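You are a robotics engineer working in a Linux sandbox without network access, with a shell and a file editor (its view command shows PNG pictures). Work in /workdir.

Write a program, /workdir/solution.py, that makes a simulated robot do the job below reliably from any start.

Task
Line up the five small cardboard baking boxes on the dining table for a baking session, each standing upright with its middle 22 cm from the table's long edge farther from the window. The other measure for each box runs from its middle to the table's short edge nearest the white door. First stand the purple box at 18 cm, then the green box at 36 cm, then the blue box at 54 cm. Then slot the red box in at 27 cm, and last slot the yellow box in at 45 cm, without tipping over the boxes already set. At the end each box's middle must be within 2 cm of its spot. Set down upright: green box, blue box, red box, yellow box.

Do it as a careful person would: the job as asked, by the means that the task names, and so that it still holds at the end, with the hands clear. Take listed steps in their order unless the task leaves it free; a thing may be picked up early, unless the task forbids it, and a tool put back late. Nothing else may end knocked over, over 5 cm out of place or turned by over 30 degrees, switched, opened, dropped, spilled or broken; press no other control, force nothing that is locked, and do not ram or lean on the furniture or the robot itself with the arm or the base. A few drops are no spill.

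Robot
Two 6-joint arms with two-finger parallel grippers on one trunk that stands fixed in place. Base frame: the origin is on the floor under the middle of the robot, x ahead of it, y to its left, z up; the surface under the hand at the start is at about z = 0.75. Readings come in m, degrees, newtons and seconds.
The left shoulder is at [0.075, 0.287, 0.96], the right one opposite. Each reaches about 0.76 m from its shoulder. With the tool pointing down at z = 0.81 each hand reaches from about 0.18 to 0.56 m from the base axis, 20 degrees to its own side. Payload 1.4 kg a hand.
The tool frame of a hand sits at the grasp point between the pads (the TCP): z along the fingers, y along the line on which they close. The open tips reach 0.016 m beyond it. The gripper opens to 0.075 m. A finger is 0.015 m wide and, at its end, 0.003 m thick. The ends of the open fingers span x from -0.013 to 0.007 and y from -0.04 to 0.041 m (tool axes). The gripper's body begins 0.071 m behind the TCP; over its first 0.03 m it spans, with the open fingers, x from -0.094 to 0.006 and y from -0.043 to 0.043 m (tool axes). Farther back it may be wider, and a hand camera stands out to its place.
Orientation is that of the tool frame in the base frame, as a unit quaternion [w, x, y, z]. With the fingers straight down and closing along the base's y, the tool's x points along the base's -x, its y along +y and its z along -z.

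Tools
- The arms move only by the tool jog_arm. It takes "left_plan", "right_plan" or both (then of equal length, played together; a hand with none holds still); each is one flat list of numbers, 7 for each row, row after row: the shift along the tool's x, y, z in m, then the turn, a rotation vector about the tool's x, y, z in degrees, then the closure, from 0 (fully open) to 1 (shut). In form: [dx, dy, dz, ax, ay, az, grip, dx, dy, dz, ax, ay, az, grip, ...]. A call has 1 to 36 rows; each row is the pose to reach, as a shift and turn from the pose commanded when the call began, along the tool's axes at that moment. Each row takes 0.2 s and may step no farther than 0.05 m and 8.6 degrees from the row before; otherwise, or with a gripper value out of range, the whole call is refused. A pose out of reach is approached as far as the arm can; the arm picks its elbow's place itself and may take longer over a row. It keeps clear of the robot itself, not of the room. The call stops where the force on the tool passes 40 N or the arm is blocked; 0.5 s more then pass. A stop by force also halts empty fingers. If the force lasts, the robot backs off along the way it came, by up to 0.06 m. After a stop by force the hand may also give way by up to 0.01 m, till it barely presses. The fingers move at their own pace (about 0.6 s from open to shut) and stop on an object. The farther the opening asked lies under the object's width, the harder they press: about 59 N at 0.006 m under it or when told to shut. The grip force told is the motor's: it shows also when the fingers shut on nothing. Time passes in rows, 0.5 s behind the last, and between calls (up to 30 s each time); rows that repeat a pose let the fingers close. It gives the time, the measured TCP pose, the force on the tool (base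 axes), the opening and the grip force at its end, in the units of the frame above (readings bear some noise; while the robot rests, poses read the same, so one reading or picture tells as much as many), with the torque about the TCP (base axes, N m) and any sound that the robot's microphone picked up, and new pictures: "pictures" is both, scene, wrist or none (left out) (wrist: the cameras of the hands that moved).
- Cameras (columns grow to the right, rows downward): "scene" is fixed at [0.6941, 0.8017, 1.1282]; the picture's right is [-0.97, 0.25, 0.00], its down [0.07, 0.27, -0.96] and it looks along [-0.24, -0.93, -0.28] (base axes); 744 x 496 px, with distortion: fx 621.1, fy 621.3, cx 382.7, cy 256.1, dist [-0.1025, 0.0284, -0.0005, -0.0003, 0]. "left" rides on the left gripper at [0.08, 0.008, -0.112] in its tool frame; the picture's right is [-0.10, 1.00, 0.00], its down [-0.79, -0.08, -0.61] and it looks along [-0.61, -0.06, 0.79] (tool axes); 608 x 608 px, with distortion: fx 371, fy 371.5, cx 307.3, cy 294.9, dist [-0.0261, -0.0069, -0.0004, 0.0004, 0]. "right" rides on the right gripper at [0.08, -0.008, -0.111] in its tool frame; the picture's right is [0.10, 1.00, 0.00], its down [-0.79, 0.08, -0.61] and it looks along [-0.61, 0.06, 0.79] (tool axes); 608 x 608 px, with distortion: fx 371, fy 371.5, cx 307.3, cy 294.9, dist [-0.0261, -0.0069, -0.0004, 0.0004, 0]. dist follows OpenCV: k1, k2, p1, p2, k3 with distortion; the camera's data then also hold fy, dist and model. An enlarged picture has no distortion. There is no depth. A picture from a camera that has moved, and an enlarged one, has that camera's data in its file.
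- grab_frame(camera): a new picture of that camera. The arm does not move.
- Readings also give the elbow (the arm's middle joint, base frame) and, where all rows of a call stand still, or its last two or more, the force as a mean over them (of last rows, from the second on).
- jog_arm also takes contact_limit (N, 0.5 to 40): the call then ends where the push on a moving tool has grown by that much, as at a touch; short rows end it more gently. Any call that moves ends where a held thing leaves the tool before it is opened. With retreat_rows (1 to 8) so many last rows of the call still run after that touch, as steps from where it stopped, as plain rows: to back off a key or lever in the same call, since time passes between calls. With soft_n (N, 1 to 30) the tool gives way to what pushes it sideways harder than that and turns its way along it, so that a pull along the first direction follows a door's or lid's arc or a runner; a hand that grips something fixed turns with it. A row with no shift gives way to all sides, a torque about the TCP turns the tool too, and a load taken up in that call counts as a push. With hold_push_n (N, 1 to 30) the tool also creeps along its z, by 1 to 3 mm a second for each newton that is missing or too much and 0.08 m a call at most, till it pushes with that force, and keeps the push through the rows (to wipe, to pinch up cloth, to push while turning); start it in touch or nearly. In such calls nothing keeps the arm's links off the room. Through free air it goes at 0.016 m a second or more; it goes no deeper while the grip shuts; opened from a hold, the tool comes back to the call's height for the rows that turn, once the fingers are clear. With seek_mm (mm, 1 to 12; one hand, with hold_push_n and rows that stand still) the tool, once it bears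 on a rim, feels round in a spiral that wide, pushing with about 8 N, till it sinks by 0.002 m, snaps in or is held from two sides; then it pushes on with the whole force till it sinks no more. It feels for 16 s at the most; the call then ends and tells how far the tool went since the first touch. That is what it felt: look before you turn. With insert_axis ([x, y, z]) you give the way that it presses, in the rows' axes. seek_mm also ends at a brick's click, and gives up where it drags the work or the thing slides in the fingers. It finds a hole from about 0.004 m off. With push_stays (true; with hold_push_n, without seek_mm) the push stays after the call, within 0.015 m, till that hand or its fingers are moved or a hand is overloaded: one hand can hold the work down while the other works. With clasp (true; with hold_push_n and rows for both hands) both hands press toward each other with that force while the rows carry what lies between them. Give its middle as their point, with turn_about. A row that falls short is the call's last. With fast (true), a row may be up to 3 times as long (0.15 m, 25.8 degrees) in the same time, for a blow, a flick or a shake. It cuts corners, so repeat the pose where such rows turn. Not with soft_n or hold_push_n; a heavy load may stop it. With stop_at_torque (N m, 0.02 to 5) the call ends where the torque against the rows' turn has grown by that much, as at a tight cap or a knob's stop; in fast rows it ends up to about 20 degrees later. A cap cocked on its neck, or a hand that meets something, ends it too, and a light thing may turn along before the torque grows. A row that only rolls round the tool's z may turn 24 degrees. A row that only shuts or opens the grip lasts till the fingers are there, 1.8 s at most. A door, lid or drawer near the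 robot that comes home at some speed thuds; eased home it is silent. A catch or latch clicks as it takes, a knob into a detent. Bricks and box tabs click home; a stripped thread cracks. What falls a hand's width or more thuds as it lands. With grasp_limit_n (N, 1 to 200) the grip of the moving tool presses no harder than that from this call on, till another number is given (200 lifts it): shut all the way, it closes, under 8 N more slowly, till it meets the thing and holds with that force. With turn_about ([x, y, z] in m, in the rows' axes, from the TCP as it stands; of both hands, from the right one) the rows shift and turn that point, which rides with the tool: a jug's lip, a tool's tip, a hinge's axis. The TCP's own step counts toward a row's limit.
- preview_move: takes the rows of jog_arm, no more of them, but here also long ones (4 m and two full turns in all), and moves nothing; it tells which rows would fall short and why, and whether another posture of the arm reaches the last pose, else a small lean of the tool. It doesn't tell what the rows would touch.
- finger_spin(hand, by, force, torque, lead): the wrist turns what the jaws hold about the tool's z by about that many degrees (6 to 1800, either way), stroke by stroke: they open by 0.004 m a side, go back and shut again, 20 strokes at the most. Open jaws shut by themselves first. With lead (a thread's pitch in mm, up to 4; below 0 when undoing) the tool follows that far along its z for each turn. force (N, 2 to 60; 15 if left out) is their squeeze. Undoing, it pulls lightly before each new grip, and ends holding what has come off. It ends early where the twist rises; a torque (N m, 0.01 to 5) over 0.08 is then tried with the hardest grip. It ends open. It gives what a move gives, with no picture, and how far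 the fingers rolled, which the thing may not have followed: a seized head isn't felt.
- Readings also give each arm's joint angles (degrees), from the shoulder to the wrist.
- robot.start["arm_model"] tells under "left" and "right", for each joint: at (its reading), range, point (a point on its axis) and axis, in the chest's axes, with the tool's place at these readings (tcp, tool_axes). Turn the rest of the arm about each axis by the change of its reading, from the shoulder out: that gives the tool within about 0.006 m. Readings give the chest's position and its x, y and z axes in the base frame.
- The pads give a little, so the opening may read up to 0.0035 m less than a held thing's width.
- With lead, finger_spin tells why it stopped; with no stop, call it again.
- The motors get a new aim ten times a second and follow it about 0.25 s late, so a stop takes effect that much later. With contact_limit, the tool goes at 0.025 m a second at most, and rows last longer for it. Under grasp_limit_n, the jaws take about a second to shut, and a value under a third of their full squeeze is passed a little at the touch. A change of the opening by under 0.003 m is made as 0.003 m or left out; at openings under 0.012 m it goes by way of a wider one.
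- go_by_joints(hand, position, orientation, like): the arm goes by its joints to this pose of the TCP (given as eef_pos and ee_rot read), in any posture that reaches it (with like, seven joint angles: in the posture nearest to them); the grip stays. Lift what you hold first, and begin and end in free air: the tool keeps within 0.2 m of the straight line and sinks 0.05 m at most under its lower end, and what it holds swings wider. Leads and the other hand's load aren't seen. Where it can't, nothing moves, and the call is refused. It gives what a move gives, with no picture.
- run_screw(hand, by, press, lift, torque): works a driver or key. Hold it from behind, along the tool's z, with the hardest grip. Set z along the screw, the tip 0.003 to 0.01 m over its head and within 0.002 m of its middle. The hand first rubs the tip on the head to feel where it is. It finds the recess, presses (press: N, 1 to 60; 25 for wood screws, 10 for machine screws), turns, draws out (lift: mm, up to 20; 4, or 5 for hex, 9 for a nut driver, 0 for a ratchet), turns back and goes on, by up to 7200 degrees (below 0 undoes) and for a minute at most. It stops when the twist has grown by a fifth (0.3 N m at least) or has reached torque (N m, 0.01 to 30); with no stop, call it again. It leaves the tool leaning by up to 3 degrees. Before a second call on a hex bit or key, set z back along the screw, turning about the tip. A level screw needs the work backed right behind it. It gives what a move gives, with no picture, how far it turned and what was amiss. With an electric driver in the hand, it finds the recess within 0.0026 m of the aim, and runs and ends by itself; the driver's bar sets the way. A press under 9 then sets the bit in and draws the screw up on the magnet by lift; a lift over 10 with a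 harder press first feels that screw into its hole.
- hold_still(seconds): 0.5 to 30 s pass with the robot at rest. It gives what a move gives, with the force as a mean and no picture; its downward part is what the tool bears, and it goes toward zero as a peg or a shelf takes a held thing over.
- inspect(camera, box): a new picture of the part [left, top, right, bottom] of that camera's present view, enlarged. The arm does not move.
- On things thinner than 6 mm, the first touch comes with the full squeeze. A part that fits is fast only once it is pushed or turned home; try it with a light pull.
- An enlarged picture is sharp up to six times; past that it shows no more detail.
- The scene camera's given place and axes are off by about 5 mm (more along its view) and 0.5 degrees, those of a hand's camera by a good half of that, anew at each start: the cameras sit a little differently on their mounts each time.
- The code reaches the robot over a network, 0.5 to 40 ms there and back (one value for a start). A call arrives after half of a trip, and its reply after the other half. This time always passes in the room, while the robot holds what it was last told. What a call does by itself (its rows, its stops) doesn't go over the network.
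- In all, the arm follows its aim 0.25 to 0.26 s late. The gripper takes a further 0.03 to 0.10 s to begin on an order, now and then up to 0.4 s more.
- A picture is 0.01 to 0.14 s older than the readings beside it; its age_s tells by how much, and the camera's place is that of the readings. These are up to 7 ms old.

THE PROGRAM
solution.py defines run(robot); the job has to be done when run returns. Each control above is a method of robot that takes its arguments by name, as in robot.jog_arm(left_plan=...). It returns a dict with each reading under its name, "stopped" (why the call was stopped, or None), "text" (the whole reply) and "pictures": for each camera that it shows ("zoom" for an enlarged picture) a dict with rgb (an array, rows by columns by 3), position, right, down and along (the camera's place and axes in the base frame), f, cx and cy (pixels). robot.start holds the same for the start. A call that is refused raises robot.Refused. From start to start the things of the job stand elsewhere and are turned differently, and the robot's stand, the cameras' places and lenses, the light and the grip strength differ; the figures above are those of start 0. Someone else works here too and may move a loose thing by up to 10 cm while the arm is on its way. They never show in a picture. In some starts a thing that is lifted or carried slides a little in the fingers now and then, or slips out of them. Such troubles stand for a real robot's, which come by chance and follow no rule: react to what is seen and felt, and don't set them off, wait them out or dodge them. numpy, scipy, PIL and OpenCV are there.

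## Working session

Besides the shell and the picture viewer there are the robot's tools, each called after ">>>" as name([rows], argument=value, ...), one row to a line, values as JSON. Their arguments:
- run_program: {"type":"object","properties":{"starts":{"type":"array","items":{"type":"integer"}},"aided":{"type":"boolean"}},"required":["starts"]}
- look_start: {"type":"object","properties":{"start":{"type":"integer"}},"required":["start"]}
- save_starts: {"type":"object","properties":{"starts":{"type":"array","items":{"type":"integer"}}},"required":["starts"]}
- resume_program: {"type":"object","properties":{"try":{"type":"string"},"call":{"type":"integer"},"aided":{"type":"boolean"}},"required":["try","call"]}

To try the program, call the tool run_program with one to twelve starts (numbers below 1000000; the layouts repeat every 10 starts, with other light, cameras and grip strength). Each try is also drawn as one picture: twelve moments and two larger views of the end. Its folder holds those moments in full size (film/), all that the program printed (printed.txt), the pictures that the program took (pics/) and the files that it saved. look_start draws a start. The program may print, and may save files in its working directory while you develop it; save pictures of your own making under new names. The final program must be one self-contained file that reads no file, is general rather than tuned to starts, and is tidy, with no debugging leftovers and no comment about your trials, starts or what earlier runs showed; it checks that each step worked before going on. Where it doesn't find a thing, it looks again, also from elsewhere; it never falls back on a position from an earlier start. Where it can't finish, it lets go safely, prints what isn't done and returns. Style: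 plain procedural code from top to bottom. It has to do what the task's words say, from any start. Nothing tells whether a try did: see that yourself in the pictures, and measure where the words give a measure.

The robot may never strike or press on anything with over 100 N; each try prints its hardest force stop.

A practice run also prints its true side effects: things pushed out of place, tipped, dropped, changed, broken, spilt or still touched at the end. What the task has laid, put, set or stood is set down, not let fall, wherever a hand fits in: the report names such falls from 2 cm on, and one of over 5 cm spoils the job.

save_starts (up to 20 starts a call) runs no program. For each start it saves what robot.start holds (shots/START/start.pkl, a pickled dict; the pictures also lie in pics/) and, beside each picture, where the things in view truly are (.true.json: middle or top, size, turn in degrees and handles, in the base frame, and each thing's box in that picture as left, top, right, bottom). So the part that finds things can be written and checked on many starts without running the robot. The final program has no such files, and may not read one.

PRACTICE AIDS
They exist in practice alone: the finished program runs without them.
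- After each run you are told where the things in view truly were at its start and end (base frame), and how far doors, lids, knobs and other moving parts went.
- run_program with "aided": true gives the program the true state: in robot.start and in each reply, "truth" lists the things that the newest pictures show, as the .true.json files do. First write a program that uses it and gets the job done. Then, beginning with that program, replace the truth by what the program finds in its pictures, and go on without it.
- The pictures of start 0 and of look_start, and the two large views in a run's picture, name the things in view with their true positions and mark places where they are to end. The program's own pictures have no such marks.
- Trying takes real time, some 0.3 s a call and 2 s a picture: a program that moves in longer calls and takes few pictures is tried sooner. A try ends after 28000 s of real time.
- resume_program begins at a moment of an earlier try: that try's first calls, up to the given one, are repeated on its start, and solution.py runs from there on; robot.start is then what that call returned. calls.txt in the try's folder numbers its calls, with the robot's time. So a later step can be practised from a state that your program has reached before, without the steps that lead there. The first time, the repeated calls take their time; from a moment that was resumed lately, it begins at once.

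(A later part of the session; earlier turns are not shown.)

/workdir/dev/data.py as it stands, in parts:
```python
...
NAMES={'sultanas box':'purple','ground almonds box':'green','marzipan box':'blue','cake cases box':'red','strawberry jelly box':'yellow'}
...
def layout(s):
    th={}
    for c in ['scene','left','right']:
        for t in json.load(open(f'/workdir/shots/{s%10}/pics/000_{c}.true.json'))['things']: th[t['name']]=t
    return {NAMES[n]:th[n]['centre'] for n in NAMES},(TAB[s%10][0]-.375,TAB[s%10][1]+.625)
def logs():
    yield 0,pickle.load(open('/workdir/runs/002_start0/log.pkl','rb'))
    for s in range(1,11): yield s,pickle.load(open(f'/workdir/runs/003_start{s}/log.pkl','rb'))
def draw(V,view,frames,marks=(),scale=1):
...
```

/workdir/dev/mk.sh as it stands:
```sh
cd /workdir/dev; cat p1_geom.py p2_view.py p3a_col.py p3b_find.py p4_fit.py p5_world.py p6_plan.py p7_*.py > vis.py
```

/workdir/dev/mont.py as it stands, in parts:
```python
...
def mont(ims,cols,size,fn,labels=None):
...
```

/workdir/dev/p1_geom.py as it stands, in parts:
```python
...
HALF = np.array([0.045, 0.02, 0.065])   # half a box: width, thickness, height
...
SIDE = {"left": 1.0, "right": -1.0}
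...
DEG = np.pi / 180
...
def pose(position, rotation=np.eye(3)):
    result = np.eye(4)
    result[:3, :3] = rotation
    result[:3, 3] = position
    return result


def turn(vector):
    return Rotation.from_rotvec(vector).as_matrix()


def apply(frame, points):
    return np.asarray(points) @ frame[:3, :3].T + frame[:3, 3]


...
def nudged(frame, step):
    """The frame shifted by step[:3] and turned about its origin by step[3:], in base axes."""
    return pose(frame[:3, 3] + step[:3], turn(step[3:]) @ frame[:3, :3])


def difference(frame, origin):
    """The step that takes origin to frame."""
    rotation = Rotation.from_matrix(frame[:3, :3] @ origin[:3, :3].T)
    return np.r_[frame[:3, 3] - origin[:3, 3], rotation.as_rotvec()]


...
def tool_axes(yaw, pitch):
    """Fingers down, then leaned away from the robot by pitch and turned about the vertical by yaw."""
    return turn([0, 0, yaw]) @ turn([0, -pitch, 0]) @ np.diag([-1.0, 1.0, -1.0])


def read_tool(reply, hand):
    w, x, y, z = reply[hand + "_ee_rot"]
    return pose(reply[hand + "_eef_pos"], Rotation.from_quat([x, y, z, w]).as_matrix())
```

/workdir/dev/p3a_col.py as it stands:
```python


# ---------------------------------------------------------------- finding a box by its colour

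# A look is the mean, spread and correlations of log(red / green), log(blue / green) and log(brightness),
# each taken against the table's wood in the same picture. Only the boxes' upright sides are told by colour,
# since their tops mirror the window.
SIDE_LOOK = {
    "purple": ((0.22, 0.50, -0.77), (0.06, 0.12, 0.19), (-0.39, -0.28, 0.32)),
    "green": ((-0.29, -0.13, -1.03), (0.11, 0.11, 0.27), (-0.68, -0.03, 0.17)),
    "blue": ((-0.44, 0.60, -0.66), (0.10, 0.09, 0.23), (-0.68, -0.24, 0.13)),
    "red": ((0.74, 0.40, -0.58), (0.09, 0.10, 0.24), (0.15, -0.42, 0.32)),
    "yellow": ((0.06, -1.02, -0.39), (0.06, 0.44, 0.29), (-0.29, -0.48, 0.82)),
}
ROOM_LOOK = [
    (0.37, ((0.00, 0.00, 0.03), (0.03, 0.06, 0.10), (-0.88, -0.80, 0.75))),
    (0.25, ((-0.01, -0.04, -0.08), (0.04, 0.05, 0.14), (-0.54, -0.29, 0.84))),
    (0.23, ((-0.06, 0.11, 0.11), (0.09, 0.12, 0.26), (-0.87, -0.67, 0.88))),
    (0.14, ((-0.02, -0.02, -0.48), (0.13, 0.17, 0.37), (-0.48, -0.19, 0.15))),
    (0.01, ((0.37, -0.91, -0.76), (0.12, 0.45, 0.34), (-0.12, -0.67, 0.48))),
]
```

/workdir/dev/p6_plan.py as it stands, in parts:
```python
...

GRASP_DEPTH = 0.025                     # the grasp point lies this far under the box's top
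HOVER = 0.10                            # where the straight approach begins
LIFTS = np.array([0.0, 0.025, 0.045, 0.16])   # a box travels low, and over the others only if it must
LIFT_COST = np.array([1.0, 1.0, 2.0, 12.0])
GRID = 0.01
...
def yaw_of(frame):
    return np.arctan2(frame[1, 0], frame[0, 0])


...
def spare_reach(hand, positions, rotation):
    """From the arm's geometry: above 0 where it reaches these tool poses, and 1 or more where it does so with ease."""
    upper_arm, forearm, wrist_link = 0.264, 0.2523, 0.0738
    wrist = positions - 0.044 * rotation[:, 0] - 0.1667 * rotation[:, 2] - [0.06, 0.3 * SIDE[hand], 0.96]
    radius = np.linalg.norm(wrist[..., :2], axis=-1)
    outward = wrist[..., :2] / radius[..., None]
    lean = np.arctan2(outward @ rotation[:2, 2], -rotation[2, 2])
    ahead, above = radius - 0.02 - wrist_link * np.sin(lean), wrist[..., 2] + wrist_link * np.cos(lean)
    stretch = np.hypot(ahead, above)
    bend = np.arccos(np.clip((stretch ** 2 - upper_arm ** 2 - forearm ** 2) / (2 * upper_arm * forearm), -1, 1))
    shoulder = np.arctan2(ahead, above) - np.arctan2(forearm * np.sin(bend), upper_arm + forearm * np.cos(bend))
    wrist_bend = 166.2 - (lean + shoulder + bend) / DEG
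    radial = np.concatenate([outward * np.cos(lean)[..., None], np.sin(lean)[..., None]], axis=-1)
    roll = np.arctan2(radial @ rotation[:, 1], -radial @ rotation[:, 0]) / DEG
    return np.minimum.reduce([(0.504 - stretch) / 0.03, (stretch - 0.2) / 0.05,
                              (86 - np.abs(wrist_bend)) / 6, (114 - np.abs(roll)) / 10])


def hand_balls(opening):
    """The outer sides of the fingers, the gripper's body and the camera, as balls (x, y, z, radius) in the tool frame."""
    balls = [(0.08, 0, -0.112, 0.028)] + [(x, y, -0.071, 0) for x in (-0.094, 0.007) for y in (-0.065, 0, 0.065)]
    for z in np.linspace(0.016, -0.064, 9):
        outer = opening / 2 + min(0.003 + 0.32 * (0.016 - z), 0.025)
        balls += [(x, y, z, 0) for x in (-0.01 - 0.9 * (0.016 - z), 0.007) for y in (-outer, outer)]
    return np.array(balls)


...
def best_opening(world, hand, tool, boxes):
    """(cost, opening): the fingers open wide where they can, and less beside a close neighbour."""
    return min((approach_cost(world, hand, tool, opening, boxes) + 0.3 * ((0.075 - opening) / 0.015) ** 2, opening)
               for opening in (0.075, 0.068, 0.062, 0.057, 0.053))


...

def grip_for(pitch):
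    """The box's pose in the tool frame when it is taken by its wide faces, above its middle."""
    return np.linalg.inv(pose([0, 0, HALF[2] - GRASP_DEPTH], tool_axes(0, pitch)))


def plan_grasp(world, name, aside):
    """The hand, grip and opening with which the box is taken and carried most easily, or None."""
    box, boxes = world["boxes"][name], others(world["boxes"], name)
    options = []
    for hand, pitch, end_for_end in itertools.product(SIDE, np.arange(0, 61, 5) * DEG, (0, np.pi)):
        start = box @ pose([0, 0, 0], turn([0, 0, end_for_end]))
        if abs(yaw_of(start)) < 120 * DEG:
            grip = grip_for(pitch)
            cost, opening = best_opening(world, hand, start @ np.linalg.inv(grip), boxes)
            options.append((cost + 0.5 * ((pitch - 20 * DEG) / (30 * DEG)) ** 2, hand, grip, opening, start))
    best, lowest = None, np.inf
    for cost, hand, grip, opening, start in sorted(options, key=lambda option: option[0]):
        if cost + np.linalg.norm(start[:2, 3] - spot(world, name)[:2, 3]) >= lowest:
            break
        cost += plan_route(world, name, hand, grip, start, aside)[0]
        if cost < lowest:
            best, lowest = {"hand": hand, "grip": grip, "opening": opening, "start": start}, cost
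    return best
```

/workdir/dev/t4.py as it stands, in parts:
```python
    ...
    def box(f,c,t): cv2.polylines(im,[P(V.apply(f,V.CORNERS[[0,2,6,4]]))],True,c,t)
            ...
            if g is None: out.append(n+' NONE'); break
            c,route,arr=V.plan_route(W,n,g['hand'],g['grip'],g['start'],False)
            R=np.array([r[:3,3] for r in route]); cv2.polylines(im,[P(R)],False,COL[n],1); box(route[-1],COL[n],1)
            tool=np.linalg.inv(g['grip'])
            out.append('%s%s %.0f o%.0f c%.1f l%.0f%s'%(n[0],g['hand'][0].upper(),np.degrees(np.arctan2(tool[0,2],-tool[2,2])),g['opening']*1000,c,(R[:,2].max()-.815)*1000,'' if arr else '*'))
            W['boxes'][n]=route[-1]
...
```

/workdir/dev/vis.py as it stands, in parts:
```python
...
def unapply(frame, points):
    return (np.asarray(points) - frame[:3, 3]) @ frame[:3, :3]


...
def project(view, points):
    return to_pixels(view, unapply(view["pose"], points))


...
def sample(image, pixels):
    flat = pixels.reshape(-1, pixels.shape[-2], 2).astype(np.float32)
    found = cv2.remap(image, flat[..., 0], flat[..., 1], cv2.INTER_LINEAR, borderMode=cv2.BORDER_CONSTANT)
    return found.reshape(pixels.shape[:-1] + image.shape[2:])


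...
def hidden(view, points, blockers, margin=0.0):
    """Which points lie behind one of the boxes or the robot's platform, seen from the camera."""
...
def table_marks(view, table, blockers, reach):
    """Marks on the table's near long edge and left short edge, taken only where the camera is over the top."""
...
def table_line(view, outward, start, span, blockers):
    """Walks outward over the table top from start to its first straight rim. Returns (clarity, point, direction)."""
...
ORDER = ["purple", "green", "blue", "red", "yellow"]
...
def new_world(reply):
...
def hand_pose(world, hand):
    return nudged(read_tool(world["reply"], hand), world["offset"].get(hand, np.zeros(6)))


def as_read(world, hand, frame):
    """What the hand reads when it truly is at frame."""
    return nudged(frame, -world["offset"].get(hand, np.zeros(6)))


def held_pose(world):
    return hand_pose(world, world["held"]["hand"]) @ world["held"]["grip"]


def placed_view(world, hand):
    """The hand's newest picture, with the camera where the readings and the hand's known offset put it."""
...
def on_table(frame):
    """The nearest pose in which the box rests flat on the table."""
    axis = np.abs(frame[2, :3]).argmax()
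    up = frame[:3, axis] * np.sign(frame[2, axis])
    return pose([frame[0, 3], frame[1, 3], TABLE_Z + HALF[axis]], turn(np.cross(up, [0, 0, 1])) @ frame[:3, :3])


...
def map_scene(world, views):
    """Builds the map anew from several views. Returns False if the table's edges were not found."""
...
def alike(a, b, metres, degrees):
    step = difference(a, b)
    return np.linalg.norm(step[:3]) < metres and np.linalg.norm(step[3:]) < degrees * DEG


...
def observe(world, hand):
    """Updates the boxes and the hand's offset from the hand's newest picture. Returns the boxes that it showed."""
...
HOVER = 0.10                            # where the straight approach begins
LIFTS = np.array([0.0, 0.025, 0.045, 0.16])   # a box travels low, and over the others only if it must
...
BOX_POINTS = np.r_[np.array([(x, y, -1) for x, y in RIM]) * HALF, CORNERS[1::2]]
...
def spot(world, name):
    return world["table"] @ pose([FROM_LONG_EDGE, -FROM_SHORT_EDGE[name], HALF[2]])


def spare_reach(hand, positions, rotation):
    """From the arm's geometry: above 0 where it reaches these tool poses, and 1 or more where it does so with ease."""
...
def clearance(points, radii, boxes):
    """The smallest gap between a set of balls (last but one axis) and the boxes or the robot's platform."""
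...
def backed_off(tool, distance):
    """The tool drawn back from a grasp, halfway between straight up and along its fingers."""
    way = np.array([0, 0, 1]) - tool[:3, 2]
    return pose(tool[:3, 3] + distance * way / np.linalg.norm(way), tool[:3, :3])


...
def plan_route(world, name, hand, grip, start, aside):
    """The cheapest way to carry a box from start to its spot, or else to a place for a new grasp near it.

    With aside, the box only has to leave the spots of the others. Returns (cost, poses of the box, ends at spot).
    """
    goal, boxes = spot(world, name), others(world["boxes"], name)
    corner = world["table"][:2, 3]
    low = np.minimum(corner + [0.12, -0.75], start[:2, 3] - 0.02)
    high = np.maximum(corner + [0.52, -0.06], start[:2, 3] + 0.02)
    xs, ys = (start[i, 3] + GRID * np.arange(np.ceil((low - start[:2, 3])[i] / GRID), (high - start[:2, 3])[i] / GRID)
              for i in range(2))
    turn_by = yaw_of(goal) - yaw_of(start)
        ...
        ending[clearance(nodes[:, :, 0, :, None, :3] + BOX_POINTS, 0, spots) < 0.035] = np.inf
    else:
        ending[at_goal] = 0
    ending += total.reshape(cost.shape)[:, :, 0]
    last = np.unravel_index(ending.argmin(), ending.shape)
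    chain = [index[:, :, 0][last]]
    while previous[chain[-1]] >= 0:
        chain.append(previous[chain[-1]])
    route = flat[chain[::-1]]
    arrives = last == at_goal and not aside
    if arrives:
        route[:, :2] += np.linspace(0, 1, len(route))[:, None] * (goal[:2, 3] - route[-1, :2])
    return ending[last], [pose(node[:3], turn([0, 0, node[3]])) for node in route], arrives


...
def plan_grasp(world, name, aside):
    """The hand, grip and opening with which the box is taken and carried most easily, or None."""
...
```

View /workdir/dev/m1.png

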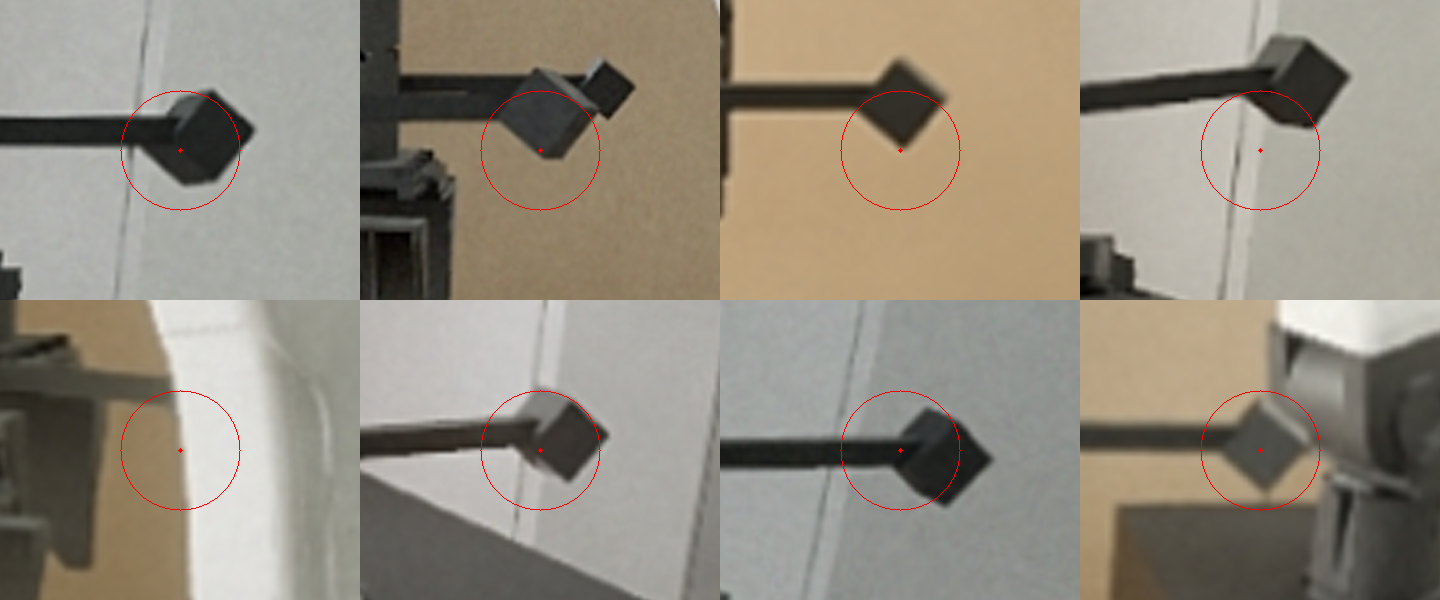

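```bash
cd /workdir/dev; python - <<'E'
s=open('p6_plan.py').read()
s=s.replace('''GRASP_DEPTH = 0.025                     # the grasp point lies this far under the box's top
''','''GRASPS = [(0.026, 0.0, 0.0), (0.021, 0.012, 0.5), (0.016, 0.024, 1.5)]   # under the top, off the middle, cost
''')
s=s.replace('''LIFTS = np.array([0.0, 0.025, 0.045, 0.16])   # a box travels low, and over the others only if it must
LIFT_COST = np.array([1.0, 1.0, 2.0, 12.0])''','''LIFTS = np.array([0.0, 0.025, 0.04, 0.06, 0.16])   # a box travels low, and over the others only if it must
LIFT_COST = np.array([1.0, 1.0, 2.0, 8.0, 25.0])''')
s=s.replace('''    balls = [(0.08, 0, -0.112, 0.028)] + [(x, y, -0.071, 0) for x in (-0.094, 0.007) for y in (-0.065, 0, 0.065)]
''','''    balls = [(0.087, y, -0.121, 0.018) for y in (-0.008, 0.008)] + [(0.055, 0, -0.121, 0.012)]
    balls += [(x, y, -0.071, 0) for x in (-0.094, 0.007) for y in (-0.065, 0, 0.065)]
''')
a=s.index('def grip_for'); b=s.index('def plan_grasp')
s=s[:a]+s[b:]
s=s.replace('''    for hand, pitch, end_for_end in itertools.product(SIDE, np.arange(0, 61, 5) * DEG, (0, np.pi)):
        start = box @ pose([0, 0, 0], turn([0, 0, end_for_end]))
        if abs(yaw_of(start)) < 120 * DEG:
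            grip = grip_for(pitch)
            cost, opening = best_opening(world, hand, start @ np.linalg.inv(grip), boxes)
            options.append((cost + 0.5 * ((pitch - 20 * DEG) / (30 * DEG)) ** 2, hand, grip, opening, start))
''','''    for hand, pitch, end_for_end, (depth, nearer, extra) in itertools.product(SIDE, range(0, 66, 5), (0, np.pi), GRASPS):
        start = box @ pose([0, 0, 0], turn([0, 0, end_for_end]))
        if abs(yaw_of(start)) < 120 * DEG:
            tool = pose([-nearer, 0, HALF[2] - depth], tool_axes(0, pitch * DEG))
            cost, opening = best_opening(world, hand, start @ tool, boxes)
            options.append((cost + extra + 0.5 * ((pitch - 20) / 30) ** 2, hand, np.linalg.inv(tool), opening, start))
''')
s=s.replace('''                              (86 - np.abs''','''                              (86 - np.abs''').replace('(0.504 - stretch) / 0.03','(0.506 - stretch) / 0.03')
open('p6_plan.py','w').write(s)
s=open('t4.py').read()
s=s.replace("'%s%s %.0f o%.0f","'%s%s %.0f/%.0f o%.0f").replace("np.degrees(np.arctan2(tool[0,2],-tool[2,2])),","np.degrees(np.arctan2(tool[0,2],-tool[2,2])),-tool[0,3]*1000,")
open('t4.py','w').write(s)
E
sh mk.sh; python t4.py
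```

```text
0 11s pR 35/-0 o75 c0.4 l25 | gR 30/0 o75 c0.3 l25 | bR 45/0 o75 c0.4 l25 | rL 30/0 o75 c1.6 l25 | yL 45/24 o75 c2.3 l40
1 6s pL 45/12 o62 c0.7 l25 | gR 30/0 o75 c0.2 l25 | bR 20/0 o75 c0.1 l25 | rL 35/-0 o75 c0.7 l25 | yL 40/0 o75 c1.0 l40
2 6s pR 40/0 o75 c0.6 l25 | gR 20/0 o75 c0.2 l25 | bR 20/0 o75 c0.2 l25 | rL 20/0 o53 c0.7 l25 | yL 30/0 o75 c0.4 l25
3 7s pR 30/0 o75 c0.3 l25 | gR 20/0 o68 c0.3 l25 | bR 20/0 o75 c0.2 l25 | rL 20/0 o75 c0.4 l25 | yL 40/12 o75 c1.2 l25
4 5s pL 25/-0 o75 c0.3 l25 | gR 20/0 o75 c0.4 l25 | bR 20/0 o75 c0.1 l25 | rL 25/-0 o75 c0.3 l25 | yL 35/-0 o75 c0.5 l25
5 7s pR 55/0 o75 c0.5 l25 | gR 55/0 o75 c0.4 l25 | bR 20/0 o75 c0.2 l25 | rL 25/-0 o75 c0.9 l25 | yL 35/24 o75 c1.0 l25
6 13s pR 45/0 o75 c0.5 l25 | gR 15/-0 o75 c0.4 l25 | bR 20/0 o75 c0.1 l25 | rL 20/0 o75 c2.1 l25 | yL 30/0 o75 c0.9 l25
7 8s pL 30/0 o53 c0.8 l25 | gR 25/-0 o75 c0.2 l25 | bR 35/-0 o75 c0.3 l25 | rL 25/-0 o75 c1.3 l25 | yL 30/0 o75 c0.5 l25
8 8s pL 45/0 o75 c0.4 l25 | gR 45/0 o75 c0.3 l25 | bR 20/0 o75 c0.2 l25 | rL 30/0 o75 c1.6 l25 | yL 35/12 o75 c1.5 l25
9 5s pL 40/0 o75 c0.3 l25 | gR 30/0 o75 c0.3 l25 | bR 20/0 o75 c0.3 l25 | rL 40/0 o75 c0.7 l25 | yL 40/0 o75 c0.9 l40
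```

```bash
cd /workdir/dev; python - <<'E'
s=open('p6_plan.py').read()
a=s.index('    route = flat[chain[::-1]]'); b=s.index('def plan_grasp')
s=s[:a]+'''    route = [pose(node[:3], turn([0, 0, node[3]])) for node in flat[chain[::-1]]]
    return ending[last], route[:-1] + [goal if last == at_goal and not aside else route[-1]]


'''+s[b:]
s=s.replace("Returns (cost, poses of the box, ends at spot).","Returns (cost, poses of the box).")
open('p6_plan.py','w').write(s)
s=open('t4.py').read()
s=s.replace("c,route,arr=V.plan_route(W,n,g['hand'],g['grip'],g['start'],False)","c,route=V.plan_route(W,n,g['hand'],g['grip'],g['start'],False); arr=V.alike(route[-1],V.spot(W,n),1e-4,1)")
open('t4.py','w').write(s)
E
cat > p7_act.py <<'E'


# ---------------------------------------------------------------- moving

FULL_OPENING = 0.075
GRIP_FORCE = 14
TOLERANCE = 0.011       # a box that is seen farther than this from its spot is set again


def station(x, y, z, yaw, pitch):
    return pose([x, y, z], tool_axes(yaw * DEG, pitch * DEG))


PARKED = {hand: station(0.25, 0.42 * side, 1.10, -30 * side, 22) for hand, side in SIDE.items()}
IN_FRONT = {hand: station(0.26, 0.2 * side, 1.09, -8 * side, 20) for hand, side in SIDE.items()}
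ACROSS = {"left": station(0.45, 0.21, 0.97, -100, 30), "right": station(0.33, -0.25, 1.08, 55, 15)}
ELSEWHERE = [{hand: station(0.33, 0.15 * side, 1.16, 0, 35) for hand, side in SIDE.items()},
             {hand: station(0.33, 0.3 * side, 1.06, -55 * side, 15) for hand, side in SIDE.items()},
             {hand: station(0.30, 0.15 * side, 1.05, 35 * side, 12) for hand, side in SIDE.items()}]


def drive(robot, world, paths, pace=0.03, **options):
    """Moves each hand smoothly through its list of true poses, at about pace metres a row, and takes pictures."""
    tracks = {}
    for hand, frames in paths.items():
        origin = np.linalg.inv(read_tool(world["reply"], hand))
        track = np.array([np.zeros(6)] + [difference(origin @ as_read(world, hand, frame), np.eye(4)) for frame in frames])
        steps = np.diff(track, axis=0)
        rows = np.maximum(np.linalg.norm(steps[:, :3], axis=1) / pace, np.linalg.norm(steps[:, 3:], axis=1) / (5 * DEG))
        tracks[hand] = track, np.r_[0, np.cumsum(rows + 1e-6)]
    count = int(np.clip(np.ceil(max(rows[-1] for _, rows in tracks.values())), 2, 35))
    share = np.r_[np.arange(1, count + 1) / count, 1]
    share = share ** 2 * (3 - 2 * share)
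    for hand, (track, rows) in tracks.items():
        plan = np.array([np.interp(share * rows[-1], rows, column) for column in track.T]).T
        plan = np.c_[plan[:, :3], plan[:, 3:] / DEG, np.full(len(plan), world["closure"][hand])]
        options[hand + "_plan"] = plan.ravel().tolist()
    world["reply"] = robot.jog_arm(**{"pictures": "wrist", **options})


def set_fingers(robot, world, hand, opening, **options):
    world["closure"][hand] = 1 - opening / FULL_OPENING
    plan = [0, 0, 0, 0, 0, 0, world["closure"][hand]]
    world["reply"] = robot.jog_arm(**{hand + "_plan": plan}, grasp_limit_n=GRIP_FORCE, **options)


def grips_box(world, hand):
    return abs(world["reply"][hand + "_grip_width"] - 2 * HALF[1]) < 0.006


def raised(frame, height):
    return nudged(frame, np.r_[0, 0, height, 0, 0, 0])


def look_from(robot, world, stations):
    world["closure"] = {hand: 0.0 for hand in SIDE}
    drive(robot, world, {hand: [frame] for hand, frame in stations.items()})


def survey(robot, world):
    """Maps the table's edges and the boxes afresh, from more places if need be. Returns whether it found the table."""
    views = []
    for stations in [IN_FRONT, ACROSS] + ELSEWHERE:
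        look_from(robot, world, stations)
        views += [placed_view(world, hand) for hand in stations]
        if len(views) >= 4 and map_scene(world, views):
            return True
    return False


def look_over(robot, world):
    """Looks at the boxes from the front, and from elsewhere till all have been seen. Forgets those not found."""
    seen = set()
    for stations in [IN_FRONT] + ELSEWHERE:
        look_from(robot, world, stations)
        for hand in stations:
            seen |= observe(world, hand)
        if len(seen) == len(ORDER):
            break
    world["boxes"] = {name: frame for name, frame in world["boxes"].items() if name in seen}


def pick_up(robot, world, name, plan):
    """Steers the open fingers round the box by the hand's camera and shuts them. Returns whether they hold it."""
    hand, tool = plan["hand"], np.linalg.inv(plan["grip"])
    idle = "left" if hand == "right" else "right"
    world["boxes"][name] = plan["start"]
    planned = dict(world["boxes"])
    world["closure"][hand] = 1 - plan["opening"] / FULL_OPENING

    def as_planned():
        shown = observe(world, hand)
        return name in shown and all(alike(world["boxes"][key], frame, 0.015, 6) for key, frame in planned.items())

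    def aim(distance):
        return backed_off(world["boxes"][name] @ tool, distance)

    drive(robot, world, {hand: [aim(HOVER)], idle: [PARKED[idle]]})
    if not as_planned():
        return False
    for _ in range(4):
        drive(robot, world, {hand: [aim(0.06)]}, 0.015)
        if not as_planned():
            return False
        error = difference(hand_pose(world, hand), aim(0.06))
        if abs(error[:3] @ plan["start"][:3, 1]) < 0.1 * (plan["opening"] - 0.035) and np.abs(error[:3]).max() < 0.006:
            break
    drive(robot, world, {hand: [aim(0)]}, 0.01)
    observe(world, hand)
    if alike(hand_pose(world, hand), aim(0), 0.012, 6):
        grip = np.linalg.inv(hand_pose(world, hand)) @ world["boxes"][name]
        set_fingers(robot, world, hand, 0)
        if grips_box(world, hand):
            world["held"] = {"name": name, "hand": hand, "grip": grip}
            del world["boxes"][name]
            return True
        set_fingers(robot, world, hand, plan["opening"])
    drive(robot, world, {hand: [backed_off(hand_pose(world, hand), HOVER)]}, 0.015, pictures="none")
    return False


def move_held(robot, world, frames, pace):
    """Takes the held box through these poses and looks at it. Returns whether it is still in the fingers."""
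    held = world["held"]
    drive(robot, world, {held["hand"]: [frame @ np.linalg.inv(held["grip"]) for frame in frames]}, pace)
    if not grips_box(world, held["hand"]):
        return False
    observe(world, held["hand"])
    return True


def carry(robot, world, aside):
    """Carries the held box in short stages, planning anew after each, and stands it on the table."""
    held = world["held"]
    place = on_table(held_pose(world))
    if not move_held(robot, world, [raised(place, LIFTS[1])], 0.008):
        return
    for _ in range(16):
        cost, route = plan_route(world, held["name"], held["hand"], held["grip"], held_pose(world), aside)
        place = route[-1] if np.isfinite(cost) else on_table(held_pose(world))
        if not np.isfinite(cost) or len(route) <= 3:
            break
        stage = [frame for frame in route[1:] if frame[2, 3] > place[2, 3] + 0.01][:12]
        if stage and not move_held(robot, world, stage, 0.011):
            return
    for _ in range(3):
        if np.linalg.norm(held_pose(world)[:2, 3] - place[:2, 3]) < 0.003:
            break
        if not move_held(robot, world, [raised(place, LIFTS[1])], 0.008):
            return
    for _ in range(3):
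        if not move_held(robot, world, [raised(place, -0.003)], 0.006) or held_pose(world)[2, 3] < place[2, 3] + 0.003:
            return


def let_go(robot, world):
    """Opens the fingers and draws them back from the box."""
    name, hand = world["held"]["name"], world["held"]["hand"]
    tool = hand_pose(world, hand)
    opening = max(best_opening(world, hand, tool, list(world["boxes"].values()))[1], 0.057)
    world["boxes"][name] = on_table(held_pose(world))
    world["held"] = None
    set_fingers(robot, world, hand, opening)
    drive(robot, world, {hand: [backed_off(hand_pose(world, hand), HOVER)]}, 0.015, pictures="none")


def miss(world, name):
    """How far the box stands from its spot."""
    if name not in world["boxes"]:
        return np.inf
    return np.linalg.norm(world["boxes"][name][:3, 3] - spot(world, name)[:3, 3])


def move_box(robot, world, name):
    """One try at taking the box to its spot, or at clearing that spot. Returns False if no grasp was found."""
    place = apply(spot(world, name), BOX_POINTS + [0, 0, 0.01])
    in_the_way = [key for key, frame in world["boxes"].items() if key != name and clearance(place, 0, [frame]) < 0.008]
    name = in_the_way[0] if in_the_way else name
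    plan = plan_grasp(world, name, bool(in_the_way))
    if plan and pick_up(robot, world, name, plan):
        carry(robot, world, bool(in_the_way))
        let_go(robot, world)
    return plan is not None


def run(robot):
    world = new_world(robot.start)
    if not survey(robot, world):
        print("Not done: the table's edges were not found, so no box was moved.")
        return
    if len(world["boxes"]) < len(ORDER):
        look_over(robot, world)
    for name in ORDER:
        for _ in range(5):
            if name not in world["boxes"] or not move_box(robot, world, name):
                break
            look_over(robot, world)
            if miss(world, name) < TOLERANCE:
                break
    survey(robot, world)
    print({name: round(miss(world, name), 4) for name in ORDER})
E
cat > tail.py <<'E'


# ======== development logging
import pickle as _pk, time as _tm, copy as _cp, traceback as _tb
_LOG = []
_real_run = run


class _Spy:
    def __init__(self, robot):
        self._r, self.start, self.Refused = robot, robot.start, robot.Refused

    def __getattr__(self, name):
        def call(**kw):
            reply = getattr(self._r, name)(**kw)
            keep = dict(reply)
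            keep["pictures"] = {k: dict(p, rgb=cv2.imencode(".png", np.asarray(p["rgb"], np.uint8))[1]) for k, p in (reply.get("pictures") or {}).items()}
            _LOG.append(("call", name, kw, keep, [f.name for f in _tb.extract_stack() if f.name in _NAMES]))
            return reply
        return call


def _snap(world):
    return _cp.deepcopy({k: v for k, v in world.items() if k != "reply"})


def _wrap(name):
    real = globals()[name]
    def wrapped(*a, **k):
        world = next(x for x in a if isinstance(x, dict) and "offset" in x)
        before, t = _snap(world), _tm.process_time()
        out = real(*a, **k)
        _LOG.append((name, [x for x in a if isinstance(x, (str, bool))], before, _snap(world), out, _tm.process_time() - t))
        return out
    globals()[name] = wrapped


_NAMES = {n for n, f in list(globals().items()) if callable(f) and getattr(f, "__module__", None) == __name__ and n[0] != "_"}
for _n in ("observe", "map_scene", "plan_grasp"):
    _wrap(_n)


def run(robot):
    try:
        _real_run(_Spy(robot))
    finally:
        _pk.dump(_LOG, open("log.pkl", "wb"))
E
echo 'cd /workdir/dev; cat p1_geom.py p2_view.py p3a_col.py p3b_find.py p4_fit.py p5_world.py p6_plan.py p7_act.py > vis.py; cat vis.py tail.py > ../solution.py' > mk.sh; sh mk.sh
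python - <<'E'
import vis as V, numpy as np
for st in [V.PARKED,V.IN_FRONT,V.ACROSS]+V.ELSEWHERE:
    print([round(float(V.spare_reach(h,f[:3,3],f[:3,:3])),2) for h,f in st.items()])
E
```

```text
[-1.74, -1.74]
[0.29, 0.29]
[0.49, -0.5]
[-0.08, -0.08]
[-0.05, -0.05]
[-0.3, -0.3]
```

```bash
cd /workdir/dev; python - <<'E'
import vis as V, numpy as np, kin
for h,a in [('left',(0.25,0.42,1.10,-30,22)),('left',(0.27,0.42,1.05,-25,25)),('left',(0.28,0.42,1.04,-20,25)),('left',(0.26,0.2,1.09,-8,20)),('left',(0.27,0.2,1.08,-8,20)),('left',(0.45,0.21,0.97,-100,30)),('left',(0.45,0.21,0.965,-98,30)),('right',(0.33,-0.25,1.06,55,15)),('right',(0.33,-0.25,1.05,55,16)),('left',(0.33,0.15,1.14,0,35)),('left',(0.33,0.3,1.04,-55,16)),('left',(0.30,0.15,1.03,35,16))]:
    f=V.station(*a); print(a,np.round(kin.ik(h,f[:3,3],f[:3,:3])[0],2),round(float(V.spare_reach(h,f[:3,3],f[:3,:3])),2))
E
```

```text
(0.25, 0.42, 1.1, -30, 22) [-37.38  -7.93  82.64  96.45  69.77  65.8    0.43] -1.74
(0.27, 0.42, 1.05, -25, 25) [-36.1  -11.4   98.37  80.33  68.29  58.65   0.38] 0.95
(0.28, 0.42, 1.04, -20, 25) [-34.3  -11.44 100.95  75.27  69.93  51.59   0.37] 1.79
(0.26, 0.2, 1.09, -8, 20) [ 27.93 -13.12  89.92  84.32  96.7  -18.82   0.41] 0.29
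(0.27, 0.2, 1.08, -8, 20) [ 26.7  -12.34  91.86  81.45  96.3  -17.65   0.4 ] 0.76
(0.45, 0.21, 0.97, -100, 30) [ 6.52 29.91 69.02 83.09 60.06 94.02  0.46] 0.49
(0.45, 0.21, 0.965, -98, 30) [ 6.51 29.02 71.49 80.35 60.01 91.72  0.45] 0.95
(0.33, -0.25, 1.06, 55, 15) [10.4   0.29 84.77 84.14 79.53 43.61  0.42] 0.32
(0.33, -0.25, 1.05, 55, 16) [ 9.95 -1.05 88.53 81.07 78.75 43.92  0.41] 0.83
(0.33, 0.15, 1.14, 0, 35) [ 35.48  -1.45  70.97  80.8  109.45 -30.28   0.45] 0.87
(0.33, 0.3, 1.04, -55, 16) [-0.64 -1.87 91.55 81.12 76.85 54.58  0.4 ] 0.82
(0.3, 0.15, 1.03, 35, 16) [ 32.69   1.46  90.45  81.88 104.77 -66.88   0.4 ] 0.69
```

```bash
cd /workdir/dev; python - <<'E'
s=open('p7_act.py').read()
s=s.replace("station(0.25, 0.42 * side, 1.10, -30 * side, 22)","station(0.27, 0.42 * side, 1.05, -25 * side, 25)")
s=s.replace("station(0.26, 0.2 * side, 1.09, -8 * side, 20)","station(0.27, 0.2 * side, 1.08, -8 * side, 20)")
s=s.replace("station(0.45, 0.21, 0.97, -100, 30)","station(0.45, 0.21, 0.965, -98, 30)").replace("station(0.33, -0.25, 1.08, 55, 15)","station(0.33, -0.25, 1.05, 55, 16)")
s=s.replace("0.15 * side, 1.16, 0, 35","0.15 * side, 1.14, 0, 35").replace("1.06, -55 * side, 15","1.04, -55 * side, 16").replace("1.05, 35 * side, 12","1.03, 35 * side, 16")
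open('p7_act.py','w').write(s)
E
sh mk.sh
```

```text
(no output)
```

>>> run_program(starts=[2], aided=true)

```text
start 2: the program ran to its end; ended at 266 s after 89 calls; force stops 0; side effects: none; picture: runs/005_start2/film.png
truly, at the start (base frame, m): sultanas box middle [0.613, -0.05, 0.815], turned 180.0 degrees; dining table top [0.495, -0.275, 0.75], turned 90.0 degrees; ground almonds box middle [0.446, -0.131, 0.815], turned 180.0 degrees; marzipan box middle [0.465, -0.307, 0.815], turned -180.0 degrees; cake cases box middle [0.524, 0.107, 0.815], turned 180.0 degrees; strawberry jelly box middle [0.517, 0.044, 0.815], turned 180.0 degrees; green breakfast mug middle [0.52, -0.461, 0.796], turned 90.0 degrees
truly, at the end (base frame, m): sultanas box middle [0.401, 0.173, 0.815], turned 180.0 degrees; dining table top [0.495, -0.275, 0.75], turned 90.0 degrees; ground almonds box middle [0.402, -0.007, 0.815], turned 180.0 degrees; marzipan box middle [0.403, -0.186, 0.815], turned 179.0 degrees; cake cases box middle [0.401, 0.079, 0.815], turned -179.0 degrees; strawberry jelly box middle [0.399, -0.098, 0.815], turned 180.0 degrees
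truly, parts that move: black pepper lid turns from 0 (shut) to 115 (open) degrees: -0 at the start, -0 to -0 on the way, -0 at the end; table salt lid turns from 0 (shut) to 115 (open) degrees: -0 at the start, -0 to -0 on the way, -0 at the end
{'purple': np.float64(0.0045), 'green': np.float64(0.005), 'blue': np.float64(0.006), 'red': np.float64(0.0054), 'yellow': np.float64(0.0028)}
```

```bash
cd /workdir/dev; cat > lg.py <<'E'
import pickle, glob, cv2, numpy as np, copy
import vis as V
from data import *; from mont import *
def load(d):
    d=sorted(glob.glob(f'/workdir/runs/{d}'))[-1]
    return pickle.load(open(d+'/log.pkl','rb'))
def full(reply):
    r=dict(reply); r['pictures']={k:dict(p,rgb=cv2.imdecode(p['rgb'],cv2.IMREAD_COLOR)) for k,p in reply['pictures'].items()}; return r
def calls(L): return [e for e in L if e[0]=='call']
def truth(reply):
    t=reply.get('truth') or []
    if isinstance(t,dict): t=t.get('things',[])
    return {NAMES[x['name']]:x for x in t if x['name'] in NAMES}
def survey_views(L,k=0):
    """views of the k-th map_scene"""
    idx=[i for i,e in enumerate(L) if e[0]=='map_scene'][k]
    W=copy.deepcopy(L[idx][2]); cs=[]
    for e in L[:idx][::-1]:
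        if e[0]=='call':
            if 'survey' not in e[4]: break
            cs.append(e)
        elif e[0]=='map_scene' and e[4]: break
    views=[]
    for e in cs[::-1]:
        W['reply']=full(e[3]); views+=[V.placed_view(W,h) for h in V.SIDE if h in W['reply']['pictures']]
    return W,views
E
cat > t6.py <<'E'
from lg import *
L=load('005_start2'); W,views=survey_views(L)
print(V.map_scene(W,views),len(views),W['table'][:3,3])
T={'pose':W['table']}; ims=[]
for v in views:
    im=draw(V,v,W['boxes'].values(),[V.table_marks(v,T,list(W['boxes'].values()),4)])
    pts=np.array([[0.12,y,0.75] for y in np.arange(-.6,.35,.02)]); ok=V.unapply(v['pose'],pts)[:,2]>.05
    for p in V.project(v,pts[ok]): cv2.circle(im,tuple(p.astype(int)),2,(255,0,255),-1)
    ims.append(im[:460])
    print([np.round(np.r_[l[0],l[1]],3) for l in [V.table_line(v,np.array([-1.,0,0]),np.array([.42,0,.75]),.3,list(W['boxes'].values()))]])
mont(ims,2,(608,460),'m1.png')
E
python t6.py
```

```text
True 4 [0.18118086 0.35143948 0.74994866]
[array([5.623e+00, 3.820e-01, 1.000e-03, 7.500e-01])]
[array([5.876e+00, 3.820e-01, 1.000e-03, 7.500e-01])]
[array([9.754, 0.166, 0.013, 0.75 ])]
[array([7.097e+00, 3.840e-01, 1.000e-03, 7.500e-01])]
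```

View /workdir/dev/m1.png

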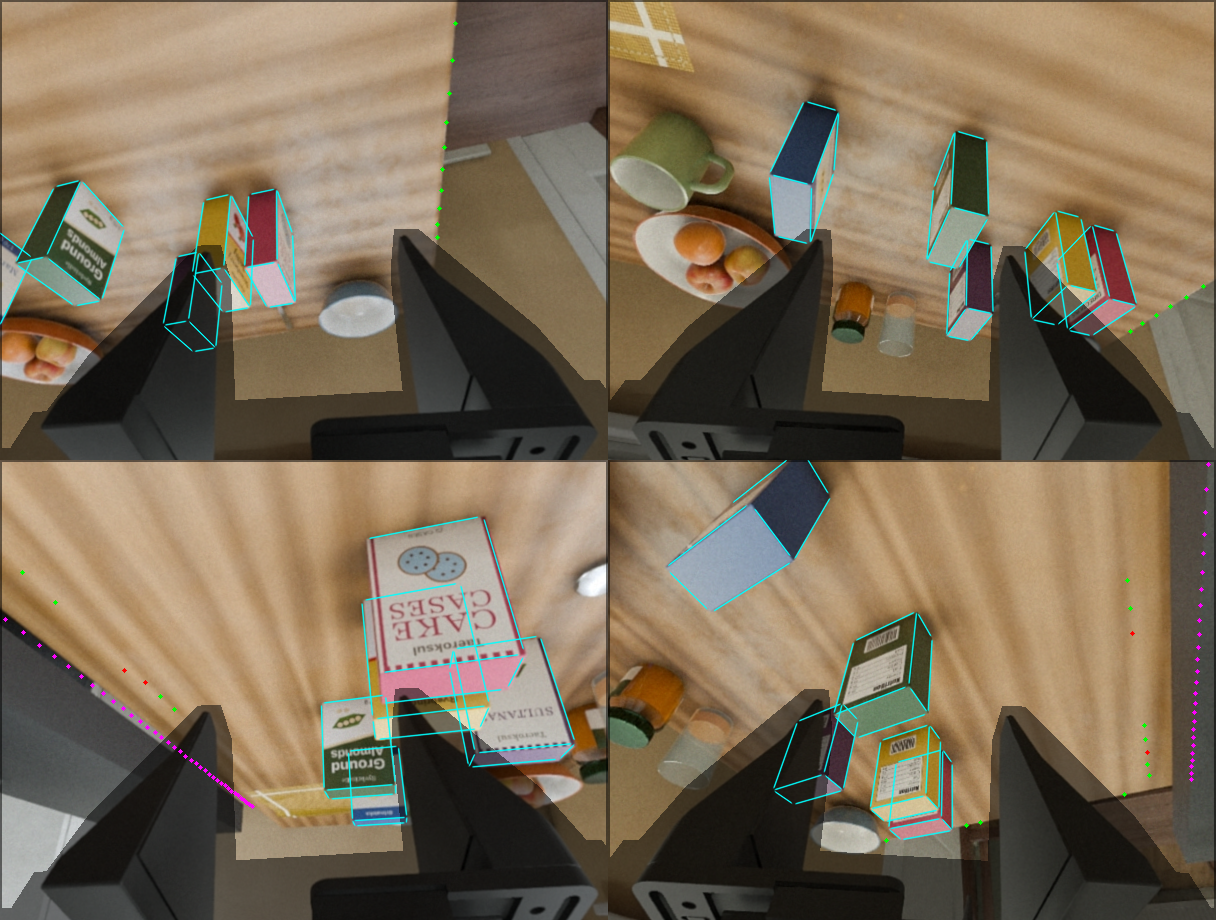

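```bash
cd /workdir/dev; cat > t7.py <<'E'
from lg import *
import sys
def profile(view,outward,start,span,blockers):
    distances=np.arange(0,0.4,0.002); res=[]
    for angle in np.arange(-12,12.1,1.0)*V.DEG:
        way=V.turn([0,0,angle])@outward
        points=start+distances[:,None,None]*way+np.linspace(-span,span,60)[:,None]*np.cross([0,0,1],way)
        pixels=V.project(view,points)
        seen=(V.sample(view['free'],pixels)>0.99)&~V.hidden(view,points,blockers,0.012)&(V.unapply(view['pose'],points)[...,2]>0.05)
        lab=V.sample(view['lab'],pixels); both=seen[:-4]&seen[4:]
        d=np.linalg.norm(lab[:-4]-lab[4:],axis=2)
        d=np.sort(np.where(both,d,999),axis=1); n=both.sum(1)
        q=np.where(n>=10,d[np.arange(len(d)),n//4],0)
        res.append(q)
    return distances[2:-2],np.array(res).max(0)
def show(s,W,views,tab):
    out=[]
    for v in views:
        for k,(o,st,sp) in enumerate((([-1.,0,0],[.42,0,.75],.3),([0,1.,0],[.45,.15,.75],.22))):
            d,q=profile(v,np.array(o),np.array(st),sp,list(W['boxes'].values()))
            t=.42-tab[0] if k==0 else tab[1]-.15
            out.append('%2.0f/%2.0f'%(q[np.abs(d-t)<.016].max(),q[d<t-.02].max()))
    print(s,'long',out[0::2],'short',out[1::2])
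L=load('005_start2'); W,views=survey_views(L); V.map_scene(W,views); show(2,W,views,layout(2)[1])
for s,L in logs():
    if s in(0,2): continue
    L=dict(L); W=V.new_world(None); views=[]
    for t,h in (('A','left'),('A','right'),('C','left'),('B','right'),('B','left')):
        W['reply']=L[t]; views.append(V.placed_view(W,h))
    V.map_scene(W,views); show(s,W,views,W['table'][:2,3])
E
python t7.py
```

```text
2 long [' 0/ 4', ' 0/ 5', '27/ 9', ' 5/ 7'] short ['26/ 2', '12/ 6', ' 0/ 1', '25/ 2']
1 long [' 0/ 6', ' 0/ 5', '18/14', '22/ 5', '23/ 5'] short ['16/ 2', ' 6/ 5', '16/ 1', '11/ 5', '31/ 6']
3 long [' 0/ 5', ' 0/ 5', ' 5/ 7', '19/ 5', '21/ 5'] short ['22/ 2', ' 0/ 2', '16/ 2', ' 1/ 2', '20/ 2']
4 long [' 0/ 6', ' 0/ 5', ' 5/ 7', '28/ 5', '23/ 5'] short ['18/ 2', ' 0/ 2', '19/ 2', '14/ 2', '26/15']
5 long [' 0/ 6', ' 0/ 7', '26/21', '27/ 6', '30/ 5'] short ['22/ 2', '15/ 9', '22/ 1', '15/ 2', '29/ 1']
6 long [' 0/ 5', ' 0/ 6', ' 6/ 7', '28/ 5', '22/ 5'] short ['17/ 3', ' 0/ 3', '19/ 2', '26/ 1', '22/ 2']
7 long [' 0/ 4', ' 0/ 4', ' 9/ 7', '33/ 5', '26/ 5'] short ['21/ 3', ' 0/ 2', '24/ 2', '19/ 2', '35/16']
8 long [' 0/ 4', ' 0/ 5', '26/23', '28/ 5', '28/ 5'] short ['25/ 2', '14/ 6', '22/ 1', '20/ 4', '31/ 1']
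9 long [' 0/ 4', ' 0/ 4', ' 6/ 6', '24/ 5', '30/ 5'] short ['15/ 3', ' 9/ 3', '16/ 1', '10/ 1', '23/ 2']
10 long [' 0/ 7', ' 0/ 5', '35/32', '32/ 5', '38/ 6'] short ['29/ 2', '19/ 3', '30/ 1', '27/ 2', '31/ 1']
```

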